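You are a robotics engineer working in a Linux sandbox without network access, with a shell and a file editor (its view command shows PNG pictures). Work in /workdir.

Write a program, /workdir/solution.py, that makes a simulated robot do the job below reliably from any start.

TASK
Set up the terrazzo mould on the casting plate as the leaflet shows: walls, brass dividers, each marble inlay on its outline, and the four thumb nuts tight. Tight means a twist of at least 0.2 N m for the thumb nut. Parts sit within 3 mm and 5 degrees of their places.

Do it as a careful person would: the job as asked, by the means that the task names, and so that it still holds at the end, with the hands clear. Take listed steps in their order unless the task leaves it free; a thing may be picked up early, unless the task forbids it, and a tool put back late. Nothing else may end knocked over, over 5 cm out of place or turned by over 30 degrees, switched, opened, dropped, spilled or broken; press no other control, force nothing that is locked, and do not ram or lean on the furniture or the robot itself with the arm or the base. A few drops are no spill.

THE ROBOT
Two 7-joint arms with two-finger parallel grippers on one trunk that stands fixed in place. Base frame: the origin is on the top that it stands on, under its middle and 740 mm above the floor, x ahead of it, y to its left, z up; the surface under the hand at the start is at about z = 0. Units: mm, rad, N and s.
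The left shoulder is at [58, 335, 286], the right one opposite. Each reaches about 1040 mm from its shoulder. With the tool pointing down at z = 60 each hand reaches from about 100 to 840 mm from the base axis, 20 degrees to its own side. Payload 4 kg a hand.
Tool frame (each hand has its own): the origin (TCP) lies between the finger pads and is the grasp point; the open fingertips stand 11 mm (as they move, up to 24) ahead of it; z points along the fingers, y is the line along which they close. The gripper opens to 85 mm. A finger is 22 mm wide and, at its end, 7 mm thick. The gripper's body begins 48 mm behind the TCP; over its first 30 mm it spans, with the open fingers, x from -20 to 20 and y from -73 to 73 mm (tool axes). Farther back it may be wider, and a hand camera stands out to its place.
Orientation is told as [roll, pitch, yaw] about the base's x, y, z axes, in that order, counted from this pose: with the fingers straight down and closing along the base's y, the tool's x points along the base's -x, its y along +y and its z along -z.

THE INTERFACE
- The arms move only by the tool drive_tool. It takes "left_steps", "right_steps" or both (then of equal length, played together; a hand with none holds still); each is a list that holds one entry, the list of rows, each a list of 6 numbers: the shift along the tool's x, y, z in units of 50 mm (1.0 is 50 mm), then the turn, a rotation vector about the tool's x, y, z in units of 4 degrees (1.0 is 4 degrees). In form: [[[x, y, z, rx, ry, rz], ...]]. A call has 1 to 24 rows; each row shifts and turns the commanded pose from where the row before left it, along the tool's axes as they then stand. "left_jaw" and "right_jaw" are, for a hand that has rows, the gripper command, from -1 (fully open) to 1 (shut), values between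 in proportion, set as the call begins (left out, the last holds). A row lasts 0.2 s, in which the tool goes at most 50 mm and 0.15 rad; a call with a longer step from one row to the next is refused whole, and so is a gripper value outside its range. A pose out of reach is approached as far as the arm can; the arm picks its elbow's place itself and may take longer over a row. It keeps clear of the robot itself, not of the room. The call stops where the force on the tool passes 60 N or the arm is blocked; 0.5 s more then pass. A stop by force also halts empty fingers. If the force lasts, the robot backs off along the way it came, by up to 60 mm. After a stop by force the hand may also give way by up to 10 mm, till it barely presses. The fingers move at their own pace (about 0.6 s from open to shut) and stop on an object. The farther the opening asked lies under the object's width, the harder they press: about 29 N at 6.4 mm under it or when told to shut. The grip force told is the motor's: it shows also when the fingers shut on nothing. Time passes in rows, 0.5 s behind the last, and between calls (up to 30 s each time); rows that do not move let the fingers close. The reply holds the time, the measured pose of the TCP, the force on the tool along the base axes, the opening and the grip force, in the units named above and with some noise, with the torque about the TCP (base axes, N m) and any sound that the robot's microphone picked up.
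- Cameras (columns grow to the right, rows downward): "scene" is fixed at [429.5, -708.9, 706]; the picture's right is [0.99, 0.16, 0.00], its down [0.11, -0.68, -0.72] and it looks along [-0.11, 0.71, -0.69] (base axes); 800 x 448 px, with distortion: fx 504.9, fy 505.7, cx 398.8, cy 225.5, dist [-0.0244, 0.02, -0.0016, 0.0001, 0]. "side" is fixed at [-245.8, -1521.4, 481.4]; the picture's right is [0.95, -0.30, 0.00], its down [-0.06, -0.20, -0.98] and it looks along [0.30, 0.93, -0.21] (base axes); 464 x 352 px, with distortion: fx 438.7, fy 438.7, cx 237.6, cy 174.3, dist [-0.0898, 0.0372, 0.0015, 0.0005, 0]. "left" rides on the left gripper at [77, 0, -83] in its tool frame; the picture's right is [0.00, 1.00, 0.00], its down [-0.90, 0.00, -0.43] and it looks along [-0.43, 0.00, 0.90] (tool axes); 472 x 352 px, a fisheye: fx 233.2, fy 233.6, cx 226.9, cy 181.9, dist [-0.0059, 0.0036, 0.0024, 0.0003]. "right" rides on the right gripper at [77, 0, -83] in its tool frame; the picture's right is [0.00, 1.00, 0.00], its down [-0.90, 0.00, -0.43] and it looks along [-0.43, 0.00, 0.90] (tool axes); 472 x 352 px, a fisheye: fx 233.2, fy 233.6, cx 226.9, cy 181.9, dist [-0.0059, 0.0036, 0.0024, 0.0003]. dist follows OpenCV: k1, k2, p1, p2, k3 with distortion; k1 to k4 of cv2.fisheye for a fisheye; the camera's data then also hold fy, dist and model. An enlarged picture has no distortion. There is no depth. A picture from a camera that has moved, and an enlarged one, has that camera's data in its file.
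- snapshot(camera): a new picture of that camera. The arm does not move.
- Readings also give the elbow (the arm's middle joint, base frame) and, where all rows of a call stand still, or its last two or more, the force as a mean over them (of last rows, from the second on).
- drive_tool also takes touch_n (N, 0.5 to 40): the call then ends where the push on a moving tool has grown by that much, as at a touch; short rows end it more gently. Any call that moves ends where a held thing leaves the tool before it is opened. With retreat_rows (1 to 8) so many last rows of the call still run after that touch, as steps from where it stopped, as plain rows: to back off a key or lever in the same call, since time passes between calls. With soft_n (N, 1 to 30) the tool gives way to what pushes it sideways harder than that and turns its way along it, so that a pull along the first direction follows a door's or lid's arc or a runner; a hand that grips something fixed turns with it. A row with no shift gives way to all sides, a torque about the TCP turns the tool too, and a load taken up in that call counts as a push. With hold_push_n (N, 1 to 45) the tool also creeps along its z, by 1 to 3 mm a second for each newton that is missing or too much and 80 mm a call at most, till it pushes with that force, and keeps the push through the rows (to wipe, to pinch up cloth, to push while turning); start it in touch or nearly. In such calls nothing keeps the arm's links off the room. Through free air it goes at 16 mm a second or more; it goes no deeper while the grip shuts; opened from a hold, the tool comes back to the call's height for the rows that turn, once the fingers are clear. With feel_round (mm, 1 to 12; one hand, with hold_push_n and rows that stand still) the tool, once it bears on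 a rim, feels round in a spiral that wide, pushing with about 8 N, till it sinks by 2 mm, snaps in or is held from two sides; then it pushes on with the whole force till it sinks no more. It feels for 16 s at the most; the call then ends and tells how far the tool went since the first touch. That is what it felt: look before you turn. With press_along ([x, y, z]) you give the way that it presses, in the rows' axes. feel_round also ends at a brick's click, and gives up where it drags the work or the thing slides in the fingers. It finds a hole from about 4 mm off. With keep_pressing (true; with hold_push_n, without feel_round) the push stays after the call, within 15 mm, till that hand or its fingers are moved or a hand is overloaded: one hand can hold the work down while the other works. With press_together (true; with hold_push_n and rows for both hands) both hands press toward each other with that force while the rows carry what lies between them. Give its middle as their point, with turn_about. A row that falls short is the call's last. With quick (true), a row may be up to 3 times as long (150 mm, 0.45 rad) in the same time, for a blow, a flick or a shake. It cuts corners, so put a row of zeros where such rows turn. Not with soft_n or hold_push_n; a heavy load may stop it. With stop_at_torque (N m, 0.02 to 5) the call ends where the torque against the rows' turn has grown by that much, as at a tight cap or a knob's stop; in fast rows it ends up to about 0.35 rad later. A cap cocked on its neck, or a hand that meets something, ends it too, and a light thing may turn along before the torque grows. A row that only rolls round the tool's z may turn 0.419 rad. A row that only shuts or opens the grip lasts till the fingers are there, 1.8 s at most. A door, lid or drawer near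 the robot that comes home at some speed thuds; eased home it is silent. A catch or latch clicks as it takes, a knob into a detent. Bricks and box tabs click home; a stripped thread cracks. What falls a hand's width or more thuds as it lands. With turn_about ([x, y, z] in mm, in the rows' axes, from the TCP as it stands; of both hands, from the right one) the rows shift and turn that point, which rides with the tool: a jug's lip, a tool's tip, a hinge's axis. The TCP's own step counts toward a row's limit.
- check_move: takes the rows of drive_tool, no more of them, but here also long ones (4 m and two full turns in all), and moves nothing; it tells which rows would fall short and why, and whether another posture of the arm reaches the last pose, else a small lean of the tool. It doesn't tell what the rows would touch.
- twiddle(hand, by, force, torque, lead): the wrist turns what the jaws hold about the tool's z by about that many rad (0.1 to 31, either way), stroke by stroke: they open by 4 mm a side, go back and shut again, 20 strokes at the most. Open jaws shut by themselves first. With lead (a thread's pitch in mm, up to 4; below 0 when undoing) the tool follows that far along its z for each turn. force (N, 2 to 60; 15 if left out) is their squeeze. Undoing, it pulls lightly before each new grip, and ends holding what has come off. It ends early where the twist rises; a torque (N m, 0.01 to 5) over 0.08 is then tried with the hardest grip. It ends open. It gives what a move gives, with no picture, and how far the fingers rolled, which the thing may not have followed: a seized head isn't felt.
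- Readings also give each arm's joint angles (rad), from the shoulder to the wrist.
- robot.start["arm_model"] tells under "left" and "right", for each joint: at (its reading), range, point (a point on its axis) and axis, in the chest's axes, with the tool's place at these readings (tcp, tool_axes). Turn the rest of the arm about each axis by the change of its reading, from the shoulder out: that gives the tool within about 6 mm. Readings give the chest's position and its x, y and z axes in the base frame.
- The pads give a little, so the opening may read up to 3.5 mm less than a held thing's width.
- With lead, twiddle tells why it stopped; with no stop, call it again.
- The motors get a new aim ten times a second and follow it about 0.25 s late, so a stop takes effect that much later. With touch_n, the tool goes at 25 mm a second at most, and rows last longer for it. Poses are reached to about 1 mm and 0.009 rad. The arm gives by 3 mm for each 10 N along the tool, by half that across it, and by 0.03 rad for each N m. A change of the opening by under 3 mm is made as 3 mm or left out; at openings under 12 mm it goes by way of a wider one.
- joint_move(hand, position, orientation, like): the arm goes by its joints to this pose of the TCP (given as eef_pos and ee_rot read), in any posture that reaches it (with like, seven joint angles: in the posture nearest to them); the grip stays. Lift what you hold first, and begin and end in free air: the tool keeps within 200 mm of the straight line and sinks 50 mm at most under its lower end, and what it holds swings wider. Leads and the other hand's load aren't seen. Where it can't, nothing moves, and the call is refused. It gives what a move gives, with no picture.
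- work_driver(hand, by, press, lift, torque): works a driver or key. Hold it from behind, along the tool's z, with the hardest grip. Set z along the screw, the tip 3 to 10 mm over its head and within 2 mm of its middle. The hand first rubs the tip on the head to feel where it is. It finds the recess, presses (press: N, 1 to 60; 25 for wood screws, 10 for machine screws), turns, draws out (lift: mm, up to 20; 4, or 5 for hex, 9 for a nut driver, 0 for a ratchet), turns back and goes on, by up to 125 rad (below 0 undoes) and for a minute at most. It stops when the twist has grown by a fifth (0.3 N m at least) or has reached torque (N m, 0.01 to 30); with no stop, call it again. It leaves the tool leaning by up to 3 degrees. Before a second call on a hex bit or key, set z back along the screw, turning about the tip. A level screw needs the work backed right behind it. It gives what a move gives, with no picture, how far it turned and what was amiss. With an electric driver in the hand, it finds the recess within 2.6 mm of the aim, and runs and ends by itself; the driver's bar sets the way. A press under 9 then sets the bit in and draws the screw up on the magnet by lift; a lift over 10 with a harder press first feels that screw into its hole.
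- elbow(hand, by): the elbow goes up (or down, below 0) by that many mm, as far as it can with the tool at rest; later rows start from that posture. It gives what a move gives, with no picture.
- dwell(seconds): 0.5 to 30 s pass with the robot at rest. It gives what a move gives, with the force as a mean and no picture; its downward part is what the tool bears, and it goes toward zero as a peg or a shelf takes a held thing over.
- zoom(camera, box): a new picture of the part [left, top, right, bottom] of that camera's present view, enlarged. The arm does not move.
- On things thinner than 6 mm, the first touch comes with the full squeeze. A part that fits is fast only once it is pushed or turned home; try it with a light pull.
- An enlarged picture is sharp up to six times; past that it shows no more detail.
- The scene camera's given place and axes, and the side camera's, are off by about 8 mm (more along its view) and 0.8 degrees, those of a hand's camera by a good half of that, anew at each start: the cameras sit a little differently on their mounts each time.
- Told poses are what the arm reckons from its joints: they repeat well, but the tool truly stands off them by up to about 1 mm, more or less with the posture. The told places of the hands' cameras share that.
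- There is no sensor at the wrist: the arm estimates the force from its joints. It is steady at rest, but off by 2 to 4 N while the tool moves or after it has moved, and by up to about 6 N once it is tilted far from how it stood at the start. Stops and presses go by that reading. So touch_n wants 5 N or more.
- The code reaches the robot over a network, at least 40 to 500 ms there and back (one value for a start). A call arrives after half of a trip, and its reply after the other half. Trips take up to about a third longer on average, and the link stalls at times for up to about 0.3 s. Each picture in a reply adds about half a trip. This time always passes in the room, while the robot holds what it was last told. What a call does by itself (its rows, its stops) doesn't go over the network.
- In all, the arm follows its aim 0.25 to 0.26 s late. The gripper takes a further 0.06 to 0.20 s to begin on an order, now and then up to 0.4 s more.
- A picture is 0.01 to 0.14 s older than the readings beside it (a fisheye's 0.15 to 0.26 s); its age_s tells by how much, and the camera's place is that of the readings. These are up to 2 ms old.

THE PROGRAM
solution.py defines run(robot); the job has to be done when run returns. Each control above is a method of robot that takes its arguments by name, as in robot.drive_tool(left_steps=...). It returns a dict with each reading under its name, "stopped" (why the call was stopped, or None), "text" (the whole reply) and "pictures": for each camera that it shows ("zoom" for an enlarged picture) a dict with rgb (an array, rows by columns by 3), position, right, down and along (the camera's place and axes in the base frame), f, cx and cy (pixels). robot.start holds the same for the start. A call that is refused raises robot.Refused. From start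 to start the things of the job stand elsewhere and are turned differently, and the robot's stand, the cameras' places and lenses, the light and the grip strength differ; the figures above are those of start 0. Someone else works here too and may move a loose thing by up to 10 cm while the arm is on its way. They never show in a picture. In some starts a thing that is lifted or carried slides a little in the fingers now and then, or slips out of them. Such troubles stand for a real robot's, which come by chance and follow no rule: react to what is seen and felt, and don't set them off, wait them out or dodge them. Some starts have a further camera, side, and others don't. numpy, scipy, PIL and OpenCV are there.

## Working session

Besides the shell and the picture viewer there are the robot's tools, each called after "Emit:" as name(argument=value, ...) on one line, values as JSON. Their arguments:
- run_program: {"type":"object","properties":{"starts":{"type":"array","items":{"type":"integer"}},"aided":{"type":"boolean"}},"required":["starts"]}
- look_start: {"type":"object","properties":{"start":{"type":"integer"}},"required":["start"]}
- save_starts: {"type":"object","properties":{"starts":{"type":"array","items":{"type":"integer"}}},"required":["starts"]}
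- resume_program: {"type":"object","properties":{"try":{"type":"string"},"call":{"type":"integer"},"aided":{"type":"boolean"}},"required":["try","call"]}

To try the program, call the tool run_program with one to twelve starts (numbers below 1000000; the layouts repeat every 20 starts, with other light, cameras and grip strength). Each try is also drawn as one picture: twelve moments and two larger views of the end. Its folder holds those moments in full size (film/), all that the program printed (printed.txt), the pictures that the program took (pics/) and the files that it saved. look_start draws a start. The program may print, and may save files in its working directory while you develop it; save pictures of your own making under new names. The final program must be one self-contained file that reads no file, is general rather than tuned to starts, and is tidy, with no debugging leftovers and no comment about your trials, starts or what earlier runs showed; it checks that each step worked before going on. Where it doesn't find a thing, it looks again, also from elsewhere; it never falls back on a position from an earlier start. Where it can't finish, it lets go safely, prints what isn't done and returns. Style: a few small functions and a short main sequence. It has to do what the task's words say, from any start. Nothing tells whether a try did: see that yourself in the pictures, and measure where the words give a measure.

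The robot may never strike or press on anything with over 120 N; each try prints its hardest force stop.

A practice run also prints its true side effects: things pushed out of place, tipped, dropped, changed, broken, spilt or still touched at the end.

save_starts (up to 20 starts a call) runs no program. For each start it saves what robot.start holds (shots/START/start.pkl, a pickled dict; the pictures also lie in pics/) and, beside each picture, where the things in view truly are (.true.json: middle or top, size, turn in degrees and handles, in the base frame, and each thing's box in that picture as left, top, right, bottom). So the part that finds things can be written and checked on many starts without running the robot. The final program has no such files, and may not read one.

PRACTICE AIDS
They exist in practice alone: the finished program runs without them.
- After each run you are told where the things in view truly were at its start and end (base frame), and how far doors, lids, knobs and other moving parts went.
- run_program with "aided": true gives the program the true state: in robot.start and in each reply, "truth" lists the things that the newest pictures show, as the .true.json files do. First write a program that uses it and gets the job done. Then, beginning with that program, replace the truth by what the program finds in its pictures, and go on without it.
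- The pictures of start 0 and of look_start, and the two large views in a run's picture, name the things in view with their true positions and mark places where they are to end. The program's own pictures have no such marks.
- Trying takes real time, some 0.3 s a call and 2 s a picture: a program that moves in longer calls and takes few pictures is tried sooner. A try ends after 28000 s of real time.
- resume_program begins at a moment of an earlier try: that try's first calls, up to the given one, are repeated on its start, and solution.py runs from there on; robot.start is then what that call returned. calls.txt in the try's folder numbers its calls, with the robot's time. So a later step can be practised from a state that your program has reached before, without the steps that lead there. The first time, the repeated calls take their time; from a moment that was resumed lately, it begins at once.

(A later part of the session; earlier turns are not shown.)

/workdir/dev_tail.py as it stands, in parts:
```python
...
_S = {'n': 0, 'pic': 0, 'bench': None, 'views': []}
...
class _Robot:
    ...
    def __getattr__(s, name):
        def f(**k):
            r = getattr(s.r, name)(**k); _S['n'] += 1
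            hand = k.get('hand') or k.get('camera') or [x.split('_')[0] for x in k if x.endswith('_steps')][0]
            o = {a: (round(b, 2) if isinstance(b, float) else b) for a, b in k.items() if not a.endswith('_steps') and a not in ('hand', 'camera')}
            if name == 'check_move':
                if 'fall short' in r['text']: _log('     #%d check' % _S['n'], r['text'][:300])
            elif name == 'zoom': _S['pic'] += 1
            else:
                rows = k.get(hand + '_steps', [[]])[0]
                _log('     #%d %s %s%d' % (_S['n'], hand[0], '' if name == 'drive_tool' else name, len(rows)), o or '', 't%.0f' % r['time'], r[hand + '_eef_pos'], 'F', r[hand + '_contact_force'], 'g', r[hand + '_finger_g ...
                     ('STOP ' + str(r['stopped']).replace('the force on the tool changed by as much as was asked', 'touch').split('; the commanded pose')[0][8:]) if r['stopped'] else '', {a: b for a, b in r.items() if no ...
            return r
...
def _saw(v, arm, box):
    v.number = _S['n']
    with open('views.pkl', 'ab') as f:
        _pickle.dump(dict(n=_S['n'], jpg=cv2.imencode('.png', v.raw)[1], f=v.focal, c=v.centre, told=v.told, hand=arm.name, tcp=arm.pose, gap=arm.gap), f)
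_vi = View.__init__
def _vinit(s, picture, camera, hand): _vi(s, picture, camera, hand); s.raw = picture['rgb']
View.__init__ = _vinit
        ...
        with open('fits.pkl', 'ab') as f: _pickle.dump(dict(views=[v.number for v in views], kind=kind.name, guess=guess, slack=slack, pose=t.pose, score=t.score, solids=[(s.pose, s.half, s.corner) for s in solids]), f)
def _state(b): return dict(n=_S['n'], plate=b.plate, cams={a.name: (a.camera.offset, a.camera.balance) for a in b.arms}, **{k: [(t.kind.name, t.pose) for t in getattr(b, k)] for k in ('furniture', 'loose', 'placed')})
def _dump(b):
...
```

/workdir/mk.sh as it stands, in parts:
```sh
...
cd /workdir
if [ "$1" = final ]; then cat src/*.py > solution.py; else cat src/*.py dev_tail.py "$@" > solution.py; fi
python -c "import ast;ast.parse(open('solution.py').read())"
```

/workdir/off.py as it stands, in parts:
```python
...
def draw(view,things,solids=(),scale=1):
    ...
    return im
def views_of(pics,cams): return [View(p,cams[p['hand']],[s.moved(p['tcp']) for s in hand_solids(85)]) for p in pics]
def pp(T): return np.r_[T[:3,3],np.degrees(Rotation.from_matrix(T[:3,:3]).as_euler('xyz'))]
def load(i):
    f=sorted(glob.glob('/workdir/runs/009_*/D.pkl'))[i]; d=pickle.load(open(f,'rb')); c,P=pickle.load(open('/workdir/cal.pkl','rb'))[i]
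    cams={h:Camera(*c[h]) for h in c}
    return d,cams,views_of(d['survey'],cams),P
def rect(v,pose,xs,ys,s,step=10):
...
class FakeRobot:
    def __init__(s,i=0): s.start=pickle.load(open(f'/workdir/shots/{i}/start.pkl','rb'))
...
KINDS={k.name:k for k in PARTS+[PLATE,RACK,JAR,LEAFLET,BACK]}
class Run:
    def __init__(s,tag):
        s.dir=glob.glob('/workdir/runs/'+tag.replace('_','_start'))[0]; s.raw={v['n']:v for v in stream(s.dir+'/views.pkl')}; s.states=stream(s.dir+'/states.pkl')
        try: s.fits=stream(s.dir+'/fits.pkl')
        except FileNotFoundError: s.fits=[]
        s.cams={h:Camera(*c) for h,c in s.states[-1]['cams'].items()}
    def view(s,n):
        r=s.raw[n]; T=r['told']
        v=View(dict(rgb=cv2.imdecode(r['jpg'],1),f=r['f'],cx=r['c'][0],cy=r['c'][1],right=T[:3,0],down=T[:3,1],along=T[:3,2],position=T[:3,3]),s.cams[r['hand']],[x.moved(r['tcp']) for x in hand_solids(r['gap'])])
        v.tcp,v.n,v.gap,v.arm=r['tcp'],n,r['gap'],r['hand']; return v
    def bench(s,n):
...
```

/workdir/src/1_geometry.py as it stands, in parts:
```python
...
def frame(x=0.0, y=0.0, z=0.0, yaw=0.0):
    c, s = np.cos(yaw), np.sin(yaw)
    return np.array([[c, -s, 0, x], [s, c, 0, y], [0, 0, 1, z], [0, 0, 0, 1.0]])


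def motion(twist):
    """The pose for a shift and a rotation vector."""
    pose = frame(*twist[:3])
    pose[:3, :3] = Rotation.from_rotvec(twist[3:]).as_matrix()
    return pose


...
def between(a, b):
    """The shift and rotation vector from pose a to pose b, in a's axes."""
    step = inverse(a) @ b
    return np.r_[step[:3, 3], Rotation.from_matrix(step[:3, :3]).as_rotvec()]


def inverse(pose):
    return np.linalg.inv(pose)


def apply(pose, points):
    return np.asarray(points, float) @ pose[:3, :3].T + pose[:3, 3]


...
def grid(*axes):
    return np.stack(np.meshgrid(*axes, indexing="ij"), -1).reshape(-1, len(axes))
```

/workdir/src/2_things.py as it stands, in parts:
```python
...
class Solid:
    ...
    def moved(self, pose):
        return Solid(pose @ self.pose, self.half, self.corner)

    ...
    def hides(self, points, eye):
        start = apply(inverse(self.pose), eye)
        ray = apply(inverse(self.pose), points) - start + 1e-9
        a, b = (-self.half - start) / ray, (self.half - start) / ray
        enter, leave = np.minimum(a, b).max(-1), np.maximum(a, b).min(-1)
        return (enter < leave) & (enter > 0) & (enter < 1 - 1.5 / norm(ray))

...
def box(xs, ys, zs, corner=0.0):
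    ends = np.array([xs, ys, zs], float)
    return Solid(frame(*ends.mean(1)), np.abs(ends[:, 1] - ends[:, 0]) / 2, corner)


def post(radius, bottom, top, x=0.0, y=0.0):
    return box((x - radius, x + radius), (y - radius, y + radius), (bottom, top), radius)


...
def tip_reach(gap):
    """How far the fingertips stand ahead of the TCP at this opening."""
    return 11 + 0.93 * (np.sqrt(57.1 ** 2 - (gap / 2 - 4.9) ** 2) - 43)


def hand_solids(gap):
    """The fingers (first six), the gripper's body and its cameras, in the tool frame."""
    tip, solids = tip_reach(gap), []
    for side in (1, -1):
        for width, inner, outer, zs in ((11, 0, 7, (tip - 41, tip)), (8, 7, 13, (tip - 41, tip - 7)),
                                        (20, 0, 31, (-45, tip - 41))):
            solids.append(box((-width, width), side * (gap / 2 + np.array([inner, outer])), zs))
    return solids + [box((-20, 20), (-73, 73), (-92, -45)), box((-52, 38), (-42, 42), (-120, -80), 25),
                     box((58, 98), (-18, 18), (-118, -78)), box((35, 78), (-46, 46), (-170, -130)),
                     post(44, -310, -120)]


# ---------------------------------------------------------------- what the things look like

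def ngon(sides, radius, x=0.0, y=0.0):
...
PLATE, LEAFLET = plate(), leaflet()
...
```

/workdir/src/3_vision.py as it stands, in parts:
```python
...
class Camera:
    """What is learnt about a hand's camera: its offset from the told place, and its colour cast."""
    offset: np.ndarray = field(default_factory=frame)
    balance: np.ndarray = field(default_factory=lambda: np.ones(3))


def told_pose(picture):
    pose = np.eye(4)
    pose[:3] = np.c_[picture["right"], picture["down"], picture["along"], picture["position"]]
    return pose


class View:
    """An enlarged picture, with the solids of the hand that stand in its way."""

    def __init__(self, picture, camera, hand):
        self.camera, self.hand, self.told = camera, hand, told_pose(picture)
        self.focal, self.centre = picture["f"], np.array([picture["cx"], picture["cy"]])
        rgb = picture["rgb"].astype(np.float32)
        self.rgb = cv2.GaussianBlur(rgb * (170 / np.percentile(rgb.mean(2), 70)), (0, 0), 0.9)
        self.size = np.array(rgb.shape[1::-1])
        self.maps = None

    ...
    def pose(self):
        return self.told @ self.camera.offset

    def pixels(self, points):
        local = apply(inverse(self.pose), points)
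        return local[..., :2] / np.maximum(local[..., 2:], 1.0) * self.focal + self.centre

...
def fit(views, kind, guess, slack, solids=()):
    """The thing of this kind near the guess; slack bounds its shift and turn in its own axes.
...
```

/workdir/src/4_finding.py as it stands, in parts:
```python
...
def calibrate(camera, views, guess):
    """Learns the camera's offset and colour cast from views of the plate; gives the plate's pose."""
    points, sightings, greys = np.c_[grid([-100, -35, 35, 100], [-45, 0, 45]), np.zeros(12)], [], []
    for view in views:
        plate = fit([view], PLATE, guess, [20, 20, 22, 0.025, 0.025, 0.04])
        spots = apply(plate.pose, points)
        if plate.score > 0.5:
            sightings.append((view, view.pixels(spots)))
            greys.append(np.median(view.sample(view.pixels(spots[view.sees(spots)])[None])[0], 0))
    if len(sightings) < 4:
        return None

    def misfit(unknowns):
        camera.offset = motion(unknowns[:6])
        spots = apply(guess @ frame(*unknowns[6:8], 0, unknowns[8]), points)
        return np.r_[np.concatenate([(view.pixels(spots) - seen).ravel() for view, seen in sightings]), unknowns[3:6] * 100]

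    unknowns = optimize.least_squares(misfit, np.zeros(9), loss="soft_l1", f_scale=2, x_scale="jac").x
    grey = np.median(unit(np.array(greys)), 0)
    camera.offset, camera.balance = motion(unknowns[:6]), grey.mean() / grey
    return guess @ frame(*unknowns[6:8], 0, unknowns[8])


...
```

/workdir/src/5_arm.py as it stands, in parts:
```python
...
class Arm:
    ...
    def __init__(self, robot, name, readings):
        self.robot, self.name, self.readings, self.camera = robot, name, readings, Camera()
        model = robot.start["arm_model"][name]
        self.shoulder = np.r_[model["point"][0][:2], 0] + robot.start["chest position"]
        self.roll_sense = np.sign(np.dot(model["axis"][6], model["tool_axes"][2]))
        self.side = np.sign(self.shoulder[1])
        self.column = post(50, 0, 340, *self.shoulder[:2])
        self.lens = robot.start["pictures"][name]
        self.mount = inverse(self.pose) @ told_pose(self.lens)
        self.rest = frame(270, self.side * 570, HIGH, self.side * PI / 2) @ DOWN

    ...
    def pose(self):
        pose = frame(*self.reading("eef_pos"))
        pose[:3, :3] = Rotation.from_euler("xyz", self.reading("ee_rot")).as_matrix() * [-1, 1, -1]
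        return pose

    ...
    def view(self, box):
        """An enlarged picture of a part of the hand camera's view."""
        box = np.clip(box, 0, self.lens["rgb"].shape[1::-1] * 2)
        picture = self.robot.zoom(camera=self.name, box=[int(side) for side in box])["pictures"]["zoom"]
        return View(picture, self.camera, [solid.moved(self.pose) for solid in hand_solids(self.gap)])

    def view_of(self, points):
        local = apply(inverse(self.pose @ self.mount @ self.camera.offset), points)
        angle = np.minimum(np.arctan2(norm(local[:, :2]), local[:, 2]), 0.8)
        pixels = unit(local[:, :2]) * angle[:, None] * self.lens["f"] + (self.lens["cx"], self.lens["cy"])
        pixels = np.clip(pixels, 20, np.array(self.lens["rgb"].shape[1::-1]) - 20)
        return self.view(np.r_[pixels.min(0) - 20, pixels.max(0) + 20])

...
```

```bash
cd /workdir && python - <<'E'
import re
s=open('src/2_things.py').read()
old=s[s.index('def hand_solids(gap):'):s.index('# ---------------------------------------------------------------- what the things look like')]
new='''def hand_solids(gap):
    """The fingers with their links, the gripper's body and its cameras, in the tool frame."""
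    tip, solids = tip_reach(gap), []
    for side in (1, -1):
        for width, inner, outer, zs in ((11, 0, 7, (tip - 39, tip)), (8, 7, 13, (tip - 39, tip - 7)),
                                        (20, 4, 18, (-50, tip - 38)), (15, 18, 33, (-50, tip - 41)),
                                        (15, 33, max(34, 56 - gap / 2), (-50, tip - 54))):
            solids.append(box((-width, width), side * (gap / 2 + np.array([inner, outer])), zs))
    return solids + [box((-20, 20), (-73, 73), (-92, -53)), box((-52, 38), (-42, 42), (-120, -80), 25),
                     box((58, 98), (-18, 18), (-118, -78)), box((35, 78), (-46, 46), (-170, -130)),
                     post(44, -310, -120)]


'''
open('src/2_things.py','w').write(s.replace(old,new))
E
cat > t8.py <<'E'
from off import *
r=Run('011_0'); ims=[]
for n in map(int,sys.argv[1:]):
    v=r.view(n); im=np.clip(v.rgb*1.0,0,255); im=(255*(im/255)**0.6).astype(np.uint8)[...,::-1].copy()
    g=grid(np.arange(v.size[1]),np.arange(v.size[0]))[:,::-1]
    P=apply(v.pose,np.c_[(g-v.centre)/v.focal,np.ones(len(g))]*300)
    m=np.zeros(len(P),bool)
    for s in v.hand: m|=s.hides(P,v.pose[:3,3])
    m=m.reshape(v.size[::-1]).astype(np.uint8)
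    cv2.drawContours(im,cv2.findContours(m,cv2.RETR_LIST,cv2.CHAIN_APPROX_NONE)[0],-1,(0,255,0),1)
    cv2.putText(im,'%d g%.0f'%(n,v.gap),(4,16),0,.6,(0,0,255),2); ims.append(cv2.resize(im,None,fx=1.25,fy=1.25))
cv2.imwrite('v/a.png',mosaic(ims,3))
E
python t8.py 178 204 225 81 276 143
```

```text
(no output)
```

View /workdir/v/a.png

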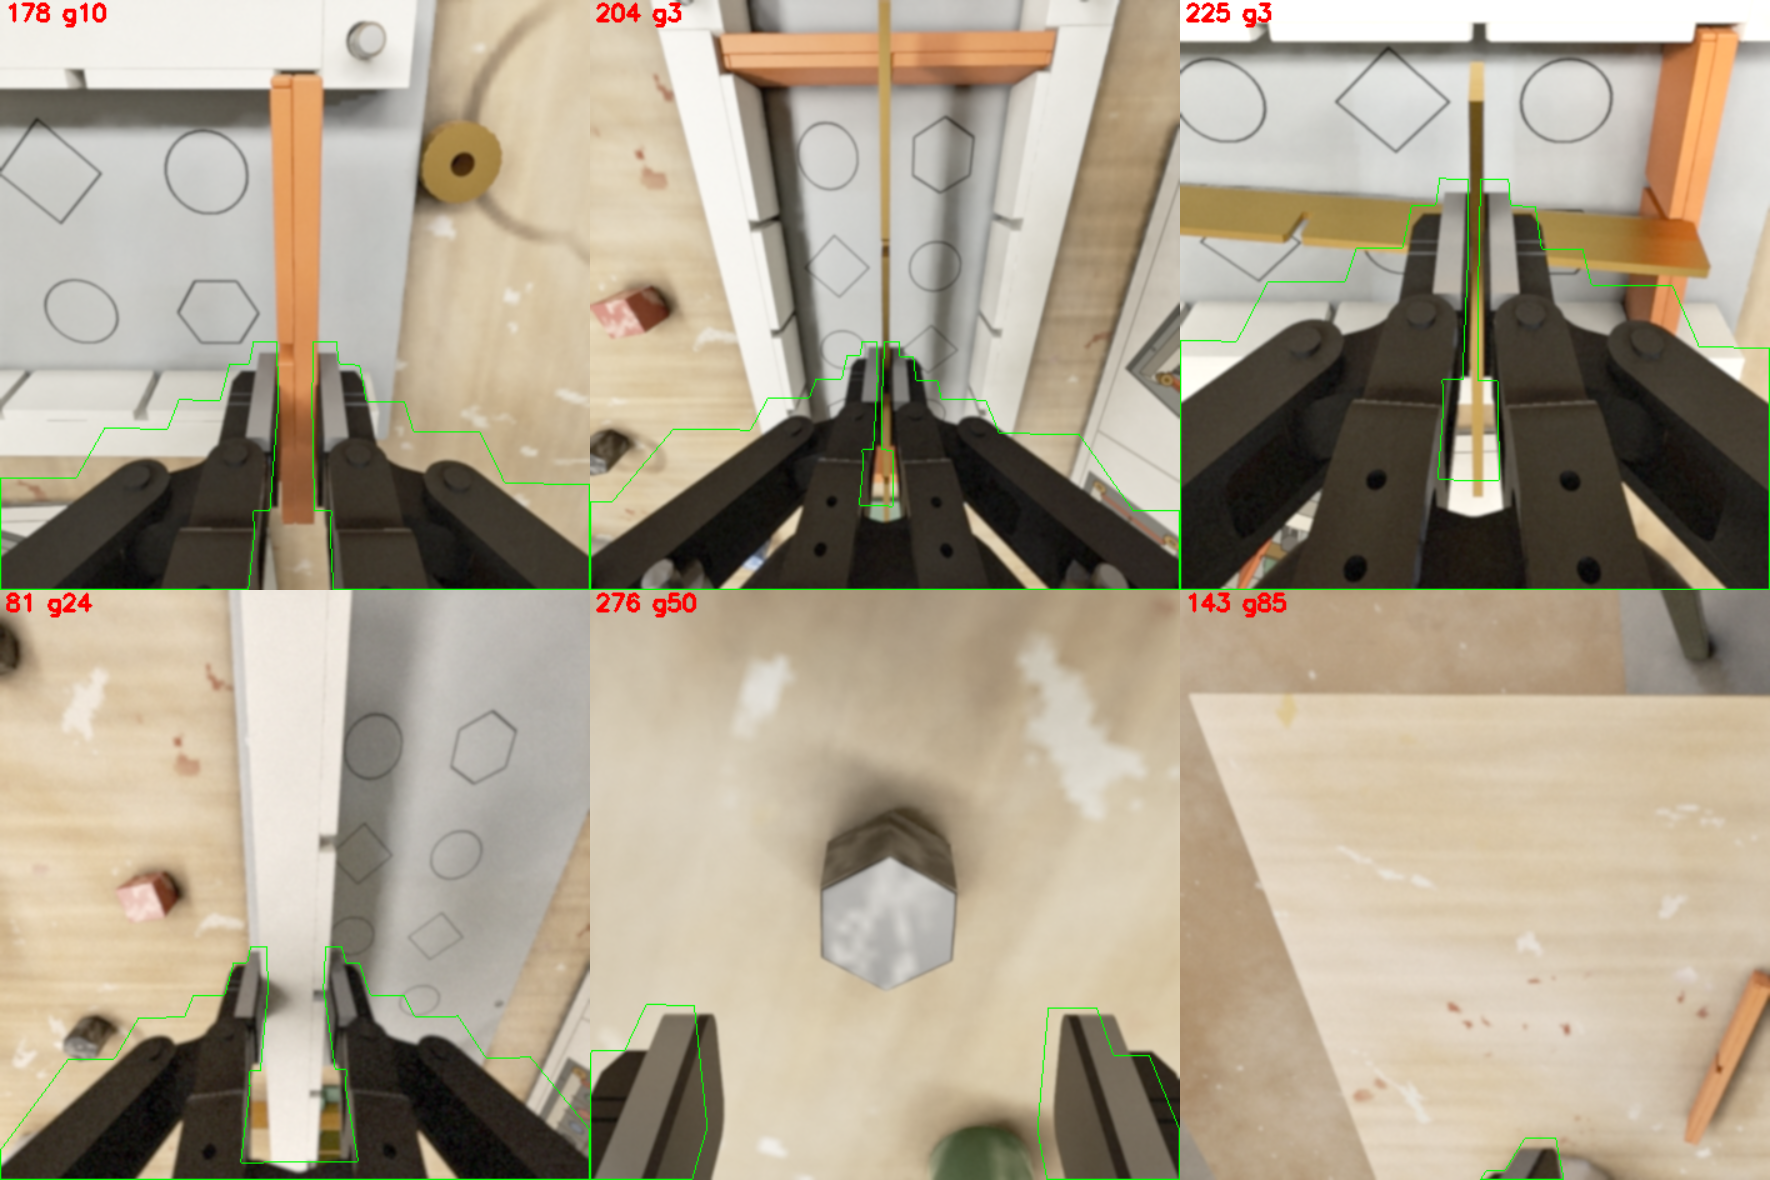

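```bash
cd /workdir && cat > t9.py <<'E'
from off import *
ims=[]
for tag,n in (('011_0',276),('011_0',168),('011_0',81),('011_0',140),('011_0',225),('011_0',178)):
    r=Run(tag); v=r.view(n); v.rgb=255*(np.clip(v.rgb,0,255)/255)**.6
    P=v.tcp@np.array([[0,0,1,11],[1,0,0,0],[0,1,0,0],[0,0,0,1.]])
    im=rect(v,P,(-42,42),(-22,34),7,step=5); cv2.putText(im,'%d %s g%.1f tip%.1f'%(n,v.arm,v.gap,tip_reach(v.gap)),(40,36),0,.6,(0,0,255),2); ims.append(im)
cv2.imwrite('v/a.png',np.vstack([np.hstack(ims[:3]),np.hstack(ims[3:])]))
E
python t9.py
```

```text
(no output)
```

View /workdir/v/a.png

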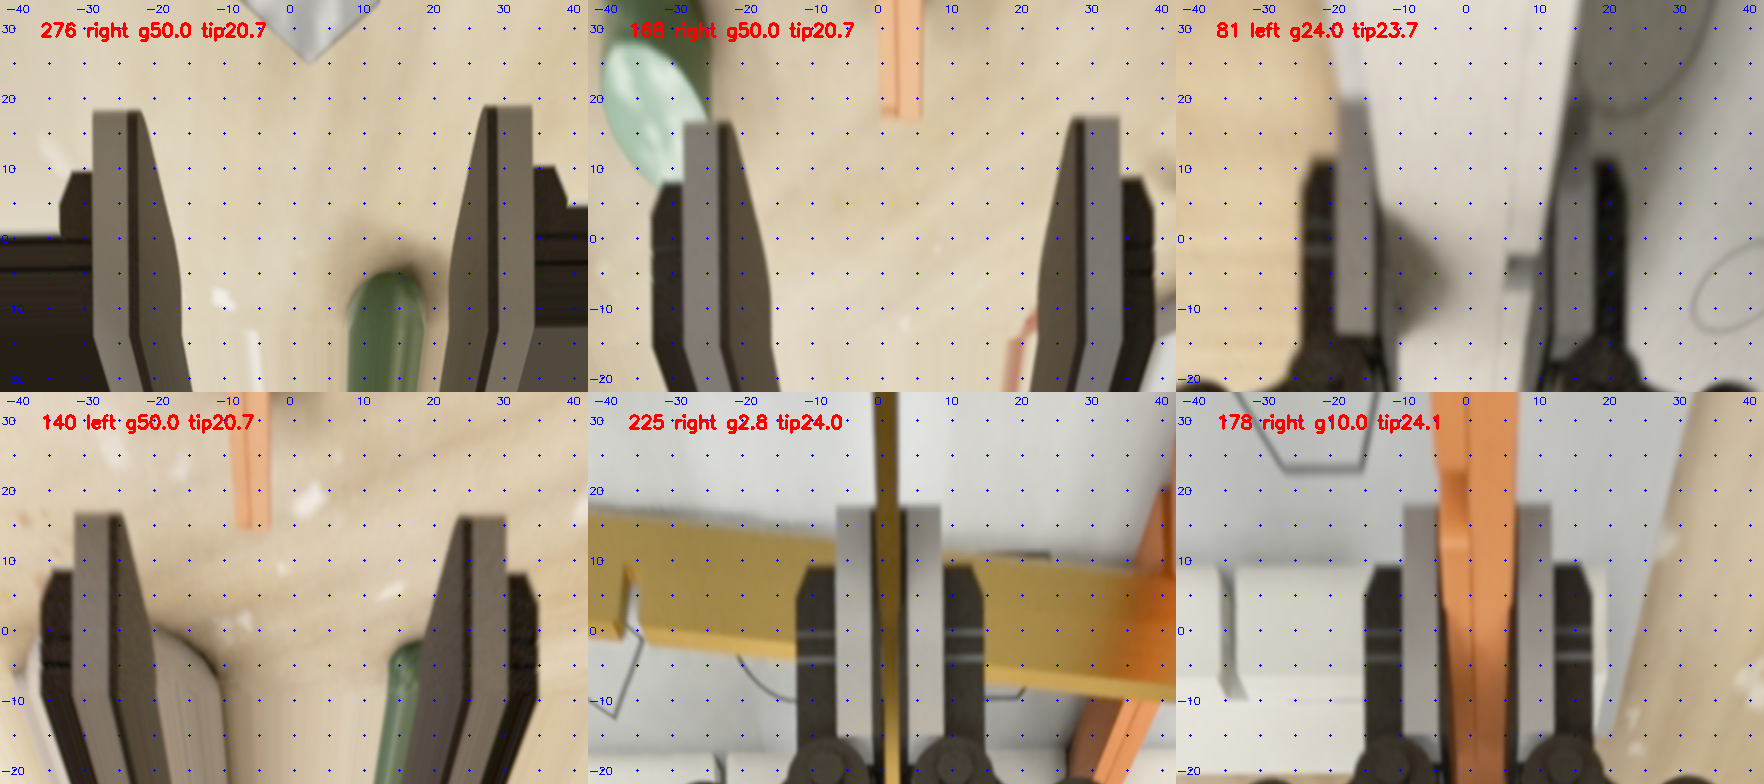

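```bash
cd /workdir && cat > t10.py <<'E'
from off import *
r=Run('011_0')
for n,v in r.raw.items():
    M=inverse(v['tcp'])@v['told']
    print(n,v['hand'],M[:3,3].round(2),M[:3,2].round(3),'f%.0f'%v['f'],v['c'],v['gap'], np.degrees(np.arctan2(M[0,0],M[1,0])).round(2))
for h,c in r.cams.items(): print(h,between(frame(),c.offset))
E
python t10.py | awk 'NR%2==0 || NR>52' | cut -c1-140
```

```text
6 left [ 76.17  -0.74 -83.55] [-0.431 -0.     0.903] f396 [ 24.8 350.5] 85.0 -0.05
9 left [ 76.3   -0.46 -83.2 ] [-0.431  0.     0.903] f396 [ 24.8 350.5] 85.0 -0.03
12 left [ 76.6   -0.56 -84.  ] [-0.431  0.     0.902] f396 [ 24.8 350.5] 85.0 -0.04
17 right [ 77.4   -1.25 -82.7 ] [-0.431 -0.     0.902] f396 [ 24.8 350.5] 85.0 0.05
20 right [ 77.8   -1.25 -82.5 ] [-0.432  0.     0.902] f396 [ 24.8 350.5] 85.0 0.05
23 right [ 77.68  -1.21 -82.92] [-0.43   0.     0.903] f396 [ 24.8 350.5] 85.0 -0.02
30 right [ 76.14  -0.13 -82.95] [-0.429  0.     0.903] f258 [215.4 332.1] 85.0 0.05
36 right [ 77.9    0.53 -82.9 ] [-0.43   0.     0.903] f402 [238.1 348.9] 85.0 0.1
42 right [ 77.85  -1.09 -82.7 ] [-0.431  0.001  0.903] f408 [225.9 385.8] 85.0 0.08
51 left [ 75.99   0.43 -83.55] [-0.43  -0.001  0.903] f244 [249.6 330.9] 85.0 -0.03
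57 left [ 77.66   0.41 -83.56] [-0.431  0.001  0.903] f420 [241.6 385.4] 85.0 -0.02
63 left [ 77.51  -0.71 -83.6 ] [-0.43   0.001  0.903] f405 [233.  350.2] 85.0 0.05
81 left [ 76.3   -0.63 -83.5 ] [-0.43   0.001  0.903] f237 [233.3 248. ] 24.0 0.1
93 left [ 76.54   0.53 -83.59] [-0.43  -0.001  0.903] f303 [235.6 307.2] 50.4 -0.05
111 left [ 77.86   0.74 -83.63] [-0.431 -0.     0.902] f260 [232.6 265.6] 28.4 0.05
128 left [ 77.43  -0.5  -83.86] [-0.43   0.     0.903] f400 [233.1 131.1] 10.0 0.08
140 left [ 75.65  -0.22 -83.33] [-0.429 -0.     0.904] f472 [230.6 303. ] 50.0 -0.03
144 left [ 76.14  -0.51 -83.49] [-0.43  -0.     0.903] f396 [ 24.8 350.5] 85.0 -0.01
168 right [ 76.91   1.27 -82.84] [-0.43  -0.     0.903] f425 [238.  335.3] 50.0 0.03
183 right [ 75.6   -0.58 -82.77] [-0.43  -0.     0.903] f398 [254.3 328.9] 14.0 0.08
204 right [ 76.17   1.29 -82.64] [-0.43  -0.001  0.903] f237 [236.4 248. ] 2.8 0.05
215 right [ 77.7    0.71 -82.5 ] [-0.43  -0.001  0.903] f493 [239.1 242.1] 50.0 0.04
231 right [ 75.92  -0.48 -82.64] [-0.431 -0.     0.903] f460 [228.7 247. ] 14.0 -0.0
246 right [ 77.85   0.67 -82.77] [-0.43  -0.001  0.903] f440 [234.2  99.2] 2.8 -0.0
257 right [ 77.67   0.9  -82.71] [-0.429 -0.001  0.903] f493 [234.5 244.9] 50.0 0.05
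271 right [ 77.53   0.69 -82.62] [-0.43  -0.     0.903] f459 [229.8 206.4] 14.0 -0.06
276 right [ 77.72   1.05 -82.6 ] [-0.43   0.     0.903] f733 [237.2 239.1] 50.0 0.04
left [-1.824 -5.063  2.403  0.008  0.006  0.003]
right [ 3.005 -0.664 -7.758 -0.    -0.014 -0.006]
```

```bash
cd /workdir && cat > t10.py <<'E'
from off import *
for tag in ('011_0','011_2'):
  r=Run(tag)
  for h in ('left','right'):
    V=[v for v in r.raw.values() if v['hand']==h]
    A=np.vstack([np.c_[v['tcp'][:3,:3],np.eye(3)] for v in V]); b=np.concatenate([v['told'][:3,3]-v['tcp'][:3,3] for v in V])
    A=np.vstack([A,[0,0,100,0,0,0]]); b=np.r_[b,-8300]
    x=np.linalg.lstsq(A,b,rcond=None)[0]; res=(A@x-b)[:-1].reshape(-1,3)
    print(tag,h,x,res.std(0),abs(res).max(0))
    R=np.array([Rotation.from_matrix((inverse(v['tcp'])@v['told'])[:3,:3]).as_rotvec() for v in V]); print('   rot std',R.std(0)*1000)
E
python t10.py
```

```text
011_0 left [ 76.929   0.017 -83.     -0.573  -0.697   0.631] [0.151 0.188 0.215] [0.297 0.368 0.431]
   rot std [0.749 0.624 0.82 ]
011_0 right [ 76.822  -0.003 -83.      1.032  -0.677  -0.256] [0.241 0.175 0.28 ] [0.703 0.408 1.188]
   rot std [0.737 0.719 0.734]
011_2 left [ 76.912  -0.041 -83.      0.086   1.13    0.764] [0.156 0.129 0.286] [0.307 0.224 0.638]
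   rot std [0.799 0.873 0.685]
011_2 right [ 76.867  -0.076 -83.     -1.63   -0.136  -0.424] [0.19  0.248 0.164] [0.593 0.497 0.373]
   rot std [0.864 0.865 0.835]
```

```bash
cd /workdir && python - <<'E'
s=open('src/3_vision.py').read()
s=s.replace('''    def __init__(self, picture, camera, hand):
        self.camera, self.hand, self.told = camera, hand, told_pose(picture)
''','''    def __init__(self, picture, camera, tool, gap):
        self.camera, self.tool, self.hand = camera, tool, [solid.moved(tool) for solid in hand_solids(gap)]
''').replace('''        return self.told @ self.camera.offset
''','''        return self.tool @ self.camera.mount
''').replace('''    """What is learnt about a hand's camera: its offset from the told place, and its colour cast."""
    offset: np.ndarray = field(default_factory=frame)
''','''    """What is known of a hand's camera: its pose in the tool frame, and its colour cast."""
    mount: np.ndarray
''')
open('src/3_vision.py','w').write(s)
s=open('src/4_finding.py').read()
s=s.replace('''    def misfit(unknowns):
        camera.offset = motion(unknowns[:6])
''','''    def misfit(unknowns):
        camera.mount = told @ motion(unknowns[:6])
''').replace('''    unknowns = optimize.least''','''    told = camera.mount
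    unknowns = optimize.least''').replace("camera.offset, camera.balance = motion(unknowns[:6])","camera.mount, camera.balance = told @ motion(unknowns[:6])").replace("Learns the camera's offset and","Learns the camera's true mount and")
open('src/4_finding.py','w').write(s)
s=open('src/5_arm.py').read()
s=s.replace("self.robot, self.name, self.readings, self.camera = robot, name, readings, Camera()","self.robot, self.name, self.readings = robot, name, readings")
s=s.replace("        self.mount = inverse(self.pose) @ told_pose(self.lens)\n","        self.camera = Camera(inverse(self.pose) @ told_pose(self.lens))\n")
s=s.replace("View(picture, self.camera, [solid.moved(self.pose) for solid in hand_solids(self.gap)])","View(picture, self.camera, self.pose, self.gap)")
s=s.replace("self.pose @ self.mount @ self.camera.offset","self.pose @ self.camera.mount")
open('src/5_arm.py','w').write(s)
s=open('off.py').read()
s=s.replace("""        r=s.raw[n]; T=r['told']
        v=View(dict(rgb=cv2.imdecode(r['jpg'],1),f=r['f'],cx=r['c'][0],cy=r['c'][1],right=T[:3,0],down=T[:3,1],along=T[:3,2],position=T[:3,3]),s.cams[r['hand']],[x.moved(r['tcp']) for x in hand_solids(r['gap'])])
""","""        r=s.raw[n]
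        v=View(dict(rgb=cv2.imdecode(r['jpg'],1),f=r['f'],cx=r['c'][0],cy=r['c'][1]),s.cams[r['hand']],r['tcp'],r['gap']); v.truth=r.get('truth')
""")
s=s.replace("def views_of(pics,cams): return [View(p,cams[p['hand']],[s.moved(p['tcp']) for s in hand_solids(85)]) for p in pics]","def views_of(pics,cams): return [View(p,cams[p['hand']],p['tcp'],85) for p in pics]\nMOUNT=frame(77,0,-83); MOUNT[:3,:3]=np.array([[0,1,0],[-np.cos(.4446),0,-np.sin(.4446)],[-np.sin(.4446),0,np.cos(.4446)]]).T")
s=s.replace("cams={h:Camera(*c[h]) for h in c}","cams={h:Camera(MOUNT@c[h][0],c[h][1]) for h in c}")
open('off.py','w').write(s)
s=open('dev_tail.py').read()
s=s.replace("told=v.told, ","truth=_S.get('truth'), ").replace("def _vinit(s, picture, camera, hand): _vi(s, picture, camera, hand);","def _vinit(s, picture, *a): _vi(s, picture, *a);").replace("camera.offset","camera.mount")
s=s.replace("elif name == 'zoom': _S['pic'] += 1","elif name == 'zoom': _S['pic'] += 1; _S['truth'] = r.get('truth')")
open('dev_tail.py','w').write(s)
E
cat > t7.py <<'E'
from off import *
ims=[]
for tag in ('011_0','011_2'):
  r=Run(tag); P=r.states[0]['plate'].copy(); P[2,3]=15
  for h in ('left','right'):
    ns=[n for n,v in r.raw.items() if v['hand']==h and 24<n<r.states[0]['n']]
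    r.cams[h]=Camera(MOUNT.copy()); V=[r.view(n) for n in ns]
    p=calibrate(r.cams[h],V,P); t=between(MOUNT,r.cams[h].mount); print(tag,h,t[:3],t[3:]*1000,pp(p))
    for v in V:
        t=between(p,fit([v],PLATE,p,[5,5,5,.03,.03,.02]).pose); t2=between(p,fit([v],PLATE,p,[5,5,5,0,0,.02]).pose); print('    ',t[:3],(t[3:]*1000).round(1),'|',t2[:3],(t2[5:]*1000).round(1))
  pickle.dump(r.cams,open('cams_%s.pkl'%tag,'wb'))
  for h in ('left','right'):
    for g in (50,10):
      n=[n for n,v in r.raw.items() if v['hand']==h and abs(v['gap']-g)<1 and v['f']<480]
      if n:
        v=r.view(n[0]); v.rgb=255*(np.clip(v.rgb,0,255)/255)**.6
        im=rect(v,v.tcp@np.array([[0,0,1,11],[1,0,0,0],[0,1,0,0],[0,0,0,1.]]),(-36,36),(-22,30),6,step=5); cv2.putText(im,'%d %s g%.1f tip%.1f'%(n[0],v.arm,v.gap,tip_reach(v.gap)),(40,36),0,.6,(0,0,255),2); ims.append(im)
cv2.imwrite('v/a.png',np.vstack([np.hstack((ims+ims)[:4]),np.hstack((ims+ims)[4:8])]))
E
python t7.py
```

```text
011_0 left [-1.779 -5.265  2.844] [6.9   6.243 3.933] [384.715   0.163  15.      0.      0.    -90.258]
     [-0.02   0.054  1.146] [ 7.9 14.8  1. ] | [-0.17   0.089  1.448] [0.3]
     [ 0.087  0.224 -0.111] [1.2 0.4 0.5] | [ 0.065  0.198 -0.16 ] [0.8]
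     [ 0.064 -0.387 -1.227] [-17.2  -0.9  -1.7] | [ 0.076 -0.352 -0.401] [-1.9]
     [-0.126  0.16   1.263] [  1.2 -14.1   0.2] | [0.021 0.172 1.521] [0.8]
     [ 0.137 -0.025 -0.24 ] [-4.7  1.5  0.3] | [ 0.066 -0.007 -0.405] [-0.4]
011_0 right [ 1.904 -1.25  -6.707] [ -0.587 -10.674  -4.669] [384.54    0.298  15.      0.      0.    -89.845]
     [ 0.001  0.085 -0.609] [ 5.3 -3.2  0.9] | [ 0.071  0.118 -0.385] [1.4]
     [ 0.276 -0.131  0.02 ] [-7.7  4.6  0. ] | [ 0.031 -0.191 -0.079] [-1.4]
     [0.003 0.135 1.416] [-3.3 17.5  1. ] | [-0.045  0.121  1.332] [-0.1]
     [ 0.08  -0.161 -1.094] [-14.3   5.1  -0.9] | [-0.05  -0.142 -0.391] [0.1]
     [0.154 0.15  0.008] [ 5.6 -1.7 -0.8] | [ 0.263  0.126 -0.109] [-1.9]
     [-0.292 -0.068  1.3  ] [  6.9 -15.1  -0.9] | [-0.23  -0.044  1.257] [-1.2]
011_2 left [ 1.555 -3.617  3.441] [ 0.357 -6.261 -2.854] [ 385.173 -200.352   15.       0.       0.     -90.401]
     [0.075 0.156 0.894] [ 3.7  9.1 -0.1] | [-0.173  0.158  1.099] [0.2]
     [ 0.105 -0.174 -0.283] [-2.   2.9 -1.7] | [-0.027 -0.138 -0.159] [-0.7]
     [0.005 0.421 1.441] [ 2.5 -6.9  1.6] | [-0.038  0.025  0.273] [-0.2]
     [-0.361  0.163  0.441] [-0.6 -8.2 -0.6] | [-0.129  0.196  0.655] [-0.]
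     [ 0.043 -0.373 -0.596] [-2.1 -4.2 -0.6] | [ 0.289 -0.285 -0.682] [2.4]
011_2 right [-1.192  2.497 -0.037] [-7.471  2.107  1.65 ] [ 385.225 -200.363   15.       0.       0.     -89.798]
     [-0.032 -0.072 -0.409] [6.3 1.  1.9] | [-0.034 -0.033 -0.297] [2.1]
     [ 0.027  0.027 -0.142] [-3.8  1.6 -1.4] | [ 0.023 -0.036 -0.253] [-1.5]
     [0.167 0.195 0.577] [2.1 3.1 0.8] | [0.074 0.186 0.544] [1.]
     [-0.108 -0.066 -0.168] [-6.4  0.5 -1.2] | [-0.15  -0.114 -0.096] [-0.7]
     [-0.023  0.013 -0.096] [ 3.3 -0.6 -1.6] | [-0.027  0.04  -0.206] [-1.5]
     [0.022 0.043 0.685] [ 0.2 -3.5  0.5] | [0.14  0.076 0.697] [0.9]
```

View /workdir/v/a.png

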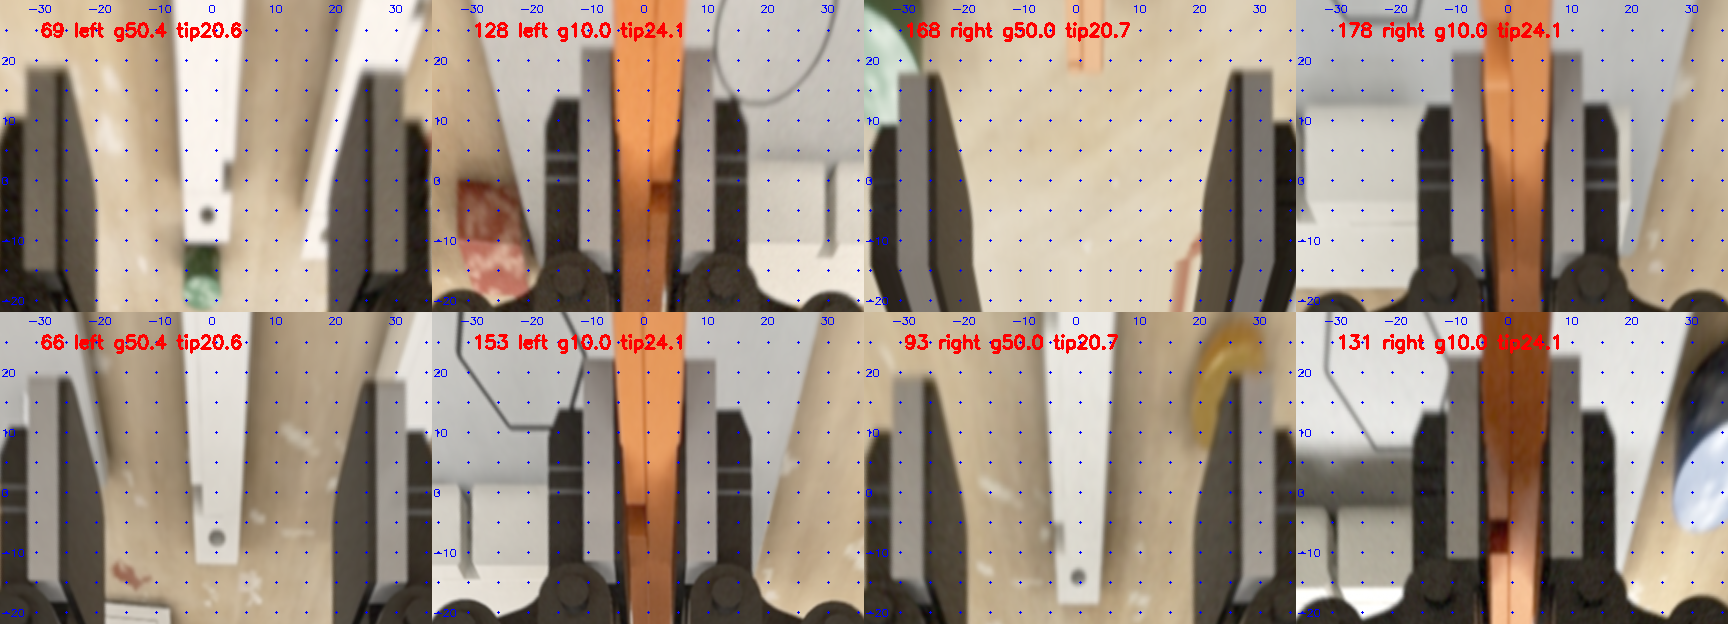

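```bash
cd /workdir && python - <<'E'
s=open('src/2_things.py').read()
s=s.replace('''(20, 4, 18, (-50, tip - 38)), (15, 18, 33, (-50, tip - 41)),
                                        (15, 33, max(34, 56 - gap / 2), (-50, tip - 54))):''','''(18, 4, 18, (-55, tip - 40)), (13, 18, 33, (-55, tip - 42)),
                                        (13, 33, max(34, 56 - gap / 2), (-55, tip - 54))):''').replace("box((-20, 20), (-73, 73), (-92, -53))","box((-20, 20), (-73, 73), (-92, -56))")
open('src/2_things.py','w').write(s)
E
cat > t11.py <<'E'
from off import *
from dataclasses import replace
def end_on(kind):
    across = np.abs(kind.edges[:, 4]) > 0.9
    return replace(kind, edges=np.vstack([kind.edges[~across][::3], *[kind.edges[across]] * 3])) if kind.symmetry in (1,2) else kind
ims=[]
for tag in ('011_0','011_2'):
  r=Run(tag); r.cams=pickle.load(open('cams_%s.pkl'%tag,'rb'))
  for f in r.fits:
    if f['slack'][2]==8:
      v=r.view(f['views'][0]); k=end_on(KINDS[f['kind']]); g=f['guess']
      a=fit([v],k,g,[2.5,1.5,1.5,0,.01,.015]); b=fit([v],k,g,[10,1.5,10,0,.25,.015])
      d=lambda t:np.r_[between(g,t.pose)[:3],np.degrees(between(g,t.pose)[4:])].round(1)
      print(tag,v.n,k.name[:9],'%.2f'%a.score,d(a),'%.2f'%b.score,d(b))
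      if 'div' in k.name: 
        im=draw(v,[a],scale=2); c=int(v.pixels(apply(v.tcp,[0,0,0]))[0]*2); ims.append(im[:,c-100:c+100])
cv2.imwrite('v/a.png',np.hstack(ims))
E
python t11.py
```

```text
011_0 81 side wall 0.59 [-0.6 -0.3 -1.8 -0.4 -0.1] 0.59 [-0.6 -0.3 -1.8 -0.4 -0.1]
011_0 103 side wall 0.58 [-1.  -0.3 -0.8 -0.3 -0.1] 0.58 [-0.8 -0.3 -1.  -0.4 -0.1]
011_0 128 end wall 0.66 [-0.9 -0.4 -1.9  0.2 -0.4] 0.63 [-5.4 -0.5  0.4 -0.3 -0.4]
011_0 178 end wall 0.73 [ 1.4 -0.9  0.4 -1.5  0.3] 0.75 [ 1.6 -0.9  0.8 -1.9  0.3]
011_0 204 long divi 0.65 [-0.2 -0.7 -1.7 -0.2  0.2] 0.60 [-0.4 -0.8  2.9 -6.1  0.1]
011_0 225 short div 0.81 [ 0.7 -0.9  0.3 -0.3  0.2] 0.79 [ 8.4 -1.   3.6  1.2  0.2]
011_0 246 short div 0.73 [-0.5 -0.9 -0.2  0.8  0.2] 0.75 [-2.4 -0.9  0.5  3.4  0.3]
011_0 266 short div 0.77 [-0.6 -0.9 -0.2  0.4  0.2] 0.73 [ 2.6 -0.9  0.6  7.   0.3]
011_2 79 side wall 0.61 [-0.8 -0.2 -2.   0.5 -0. ] 0.57 [-0.3 -0.2 -2.4 -0.5 -0.1]
011_2 108 side wall 0.66 [-0.6 -0.2 -0.5 -0.5  0.2] 0.60 [-1.9 -0.2 -0.5  1.5  0.2]
011_2 131 end wall 0.68 [-1.7 -0.4 -1.8 -0.2  0.2] 0.63 [-1.5 -0.4 -1.6 -0.3  0.2]
011_2 153 end wall 0.70 [-1.4 -0.2 -2.6 -0.2 -0.4] 0.67 [ 3.2 -0.2 -0.2  0.4 -0.4]
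011_2 174 long divi 0.53 [ 1.4 -0.3 -1.2 -0.2  0.2] 0.58 [ 1.8 -0.3 -1.  -0.8  0.2]
011_2 199 short div 0.72 [ 1.9 -0.5 -1.7  0.5  0.2] 0.76 [ 1.9 -0.5  1.9  3.8  0.2]
011_2 219 short div 0.71 [ 1.6 -0.5 -1.7  0.6  0.2] 0.74 [ 1.5 -0.5  1.7  3.7  0.2]
011_2 243 short div 0.71 [ 1.7 -0.5 -1.5  0.6  0.2] 0.68 [ 4.1 -0.5 -0.3  8.5  0.1]
```

View /workdir/v/a.png

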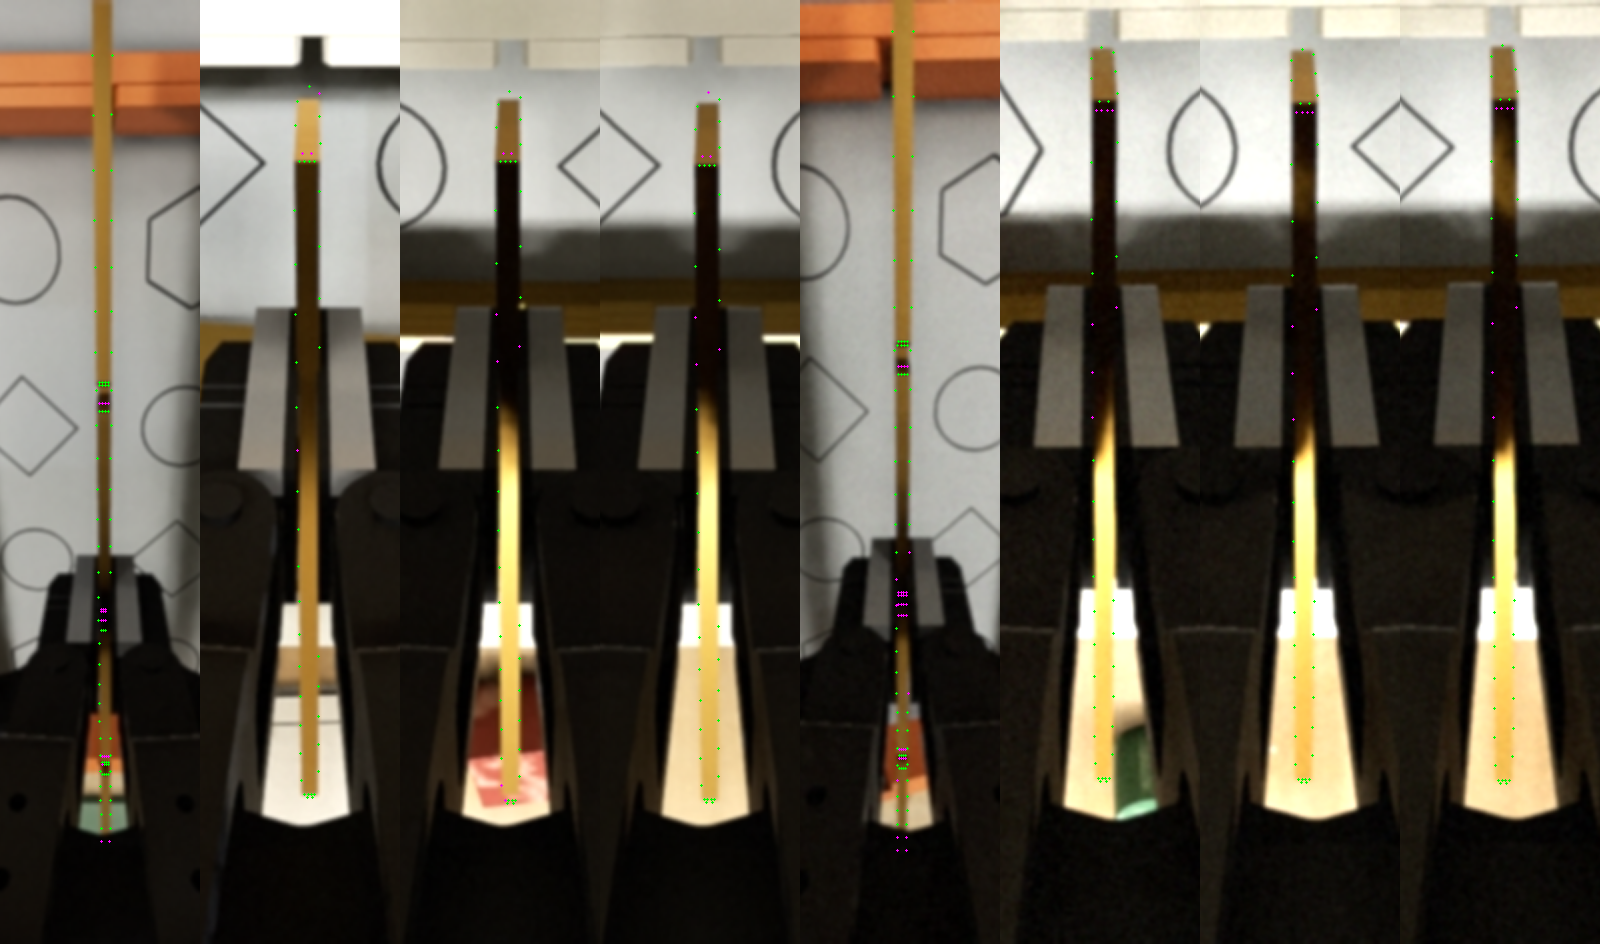

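```bash
cd /workdir && cat > t12.py <<'E'
from off import *
P=pickle.load(open('runs/007_start0/P.pkl','rb'))
cams=pickle.load(open('cams_011_0.pkl','rb'))
def V(tag,i=0):
    p=P[tag][i]; T=np.eye(4); T[:3,3],T[:3,:3]=p['tcp']; return View(p,cams[p['hand']],T,85)
up=np.array([[1,0,0,0],[0,0,-1,0],[0,1,0,0],[0,0,0,1.]])
a=rect(V('shortside'),frame(385.6,-270+1.5*0,6)@up,(-70,70),(-8,30),10,5)
b=rect(V('longside'),frame(368.5,-230,6)@up,(-130,10),(-8,30),10,5)
c=rect(V('endside'),frame(374,435,0,np.radians(-13))@frame(y=-5)@up,(-70,70),(-8,32),10,5)
cv2.imwrite('v/a.png',np.vstack([a,b,c]))
E
python t12.py
```

```text
(no output)
```

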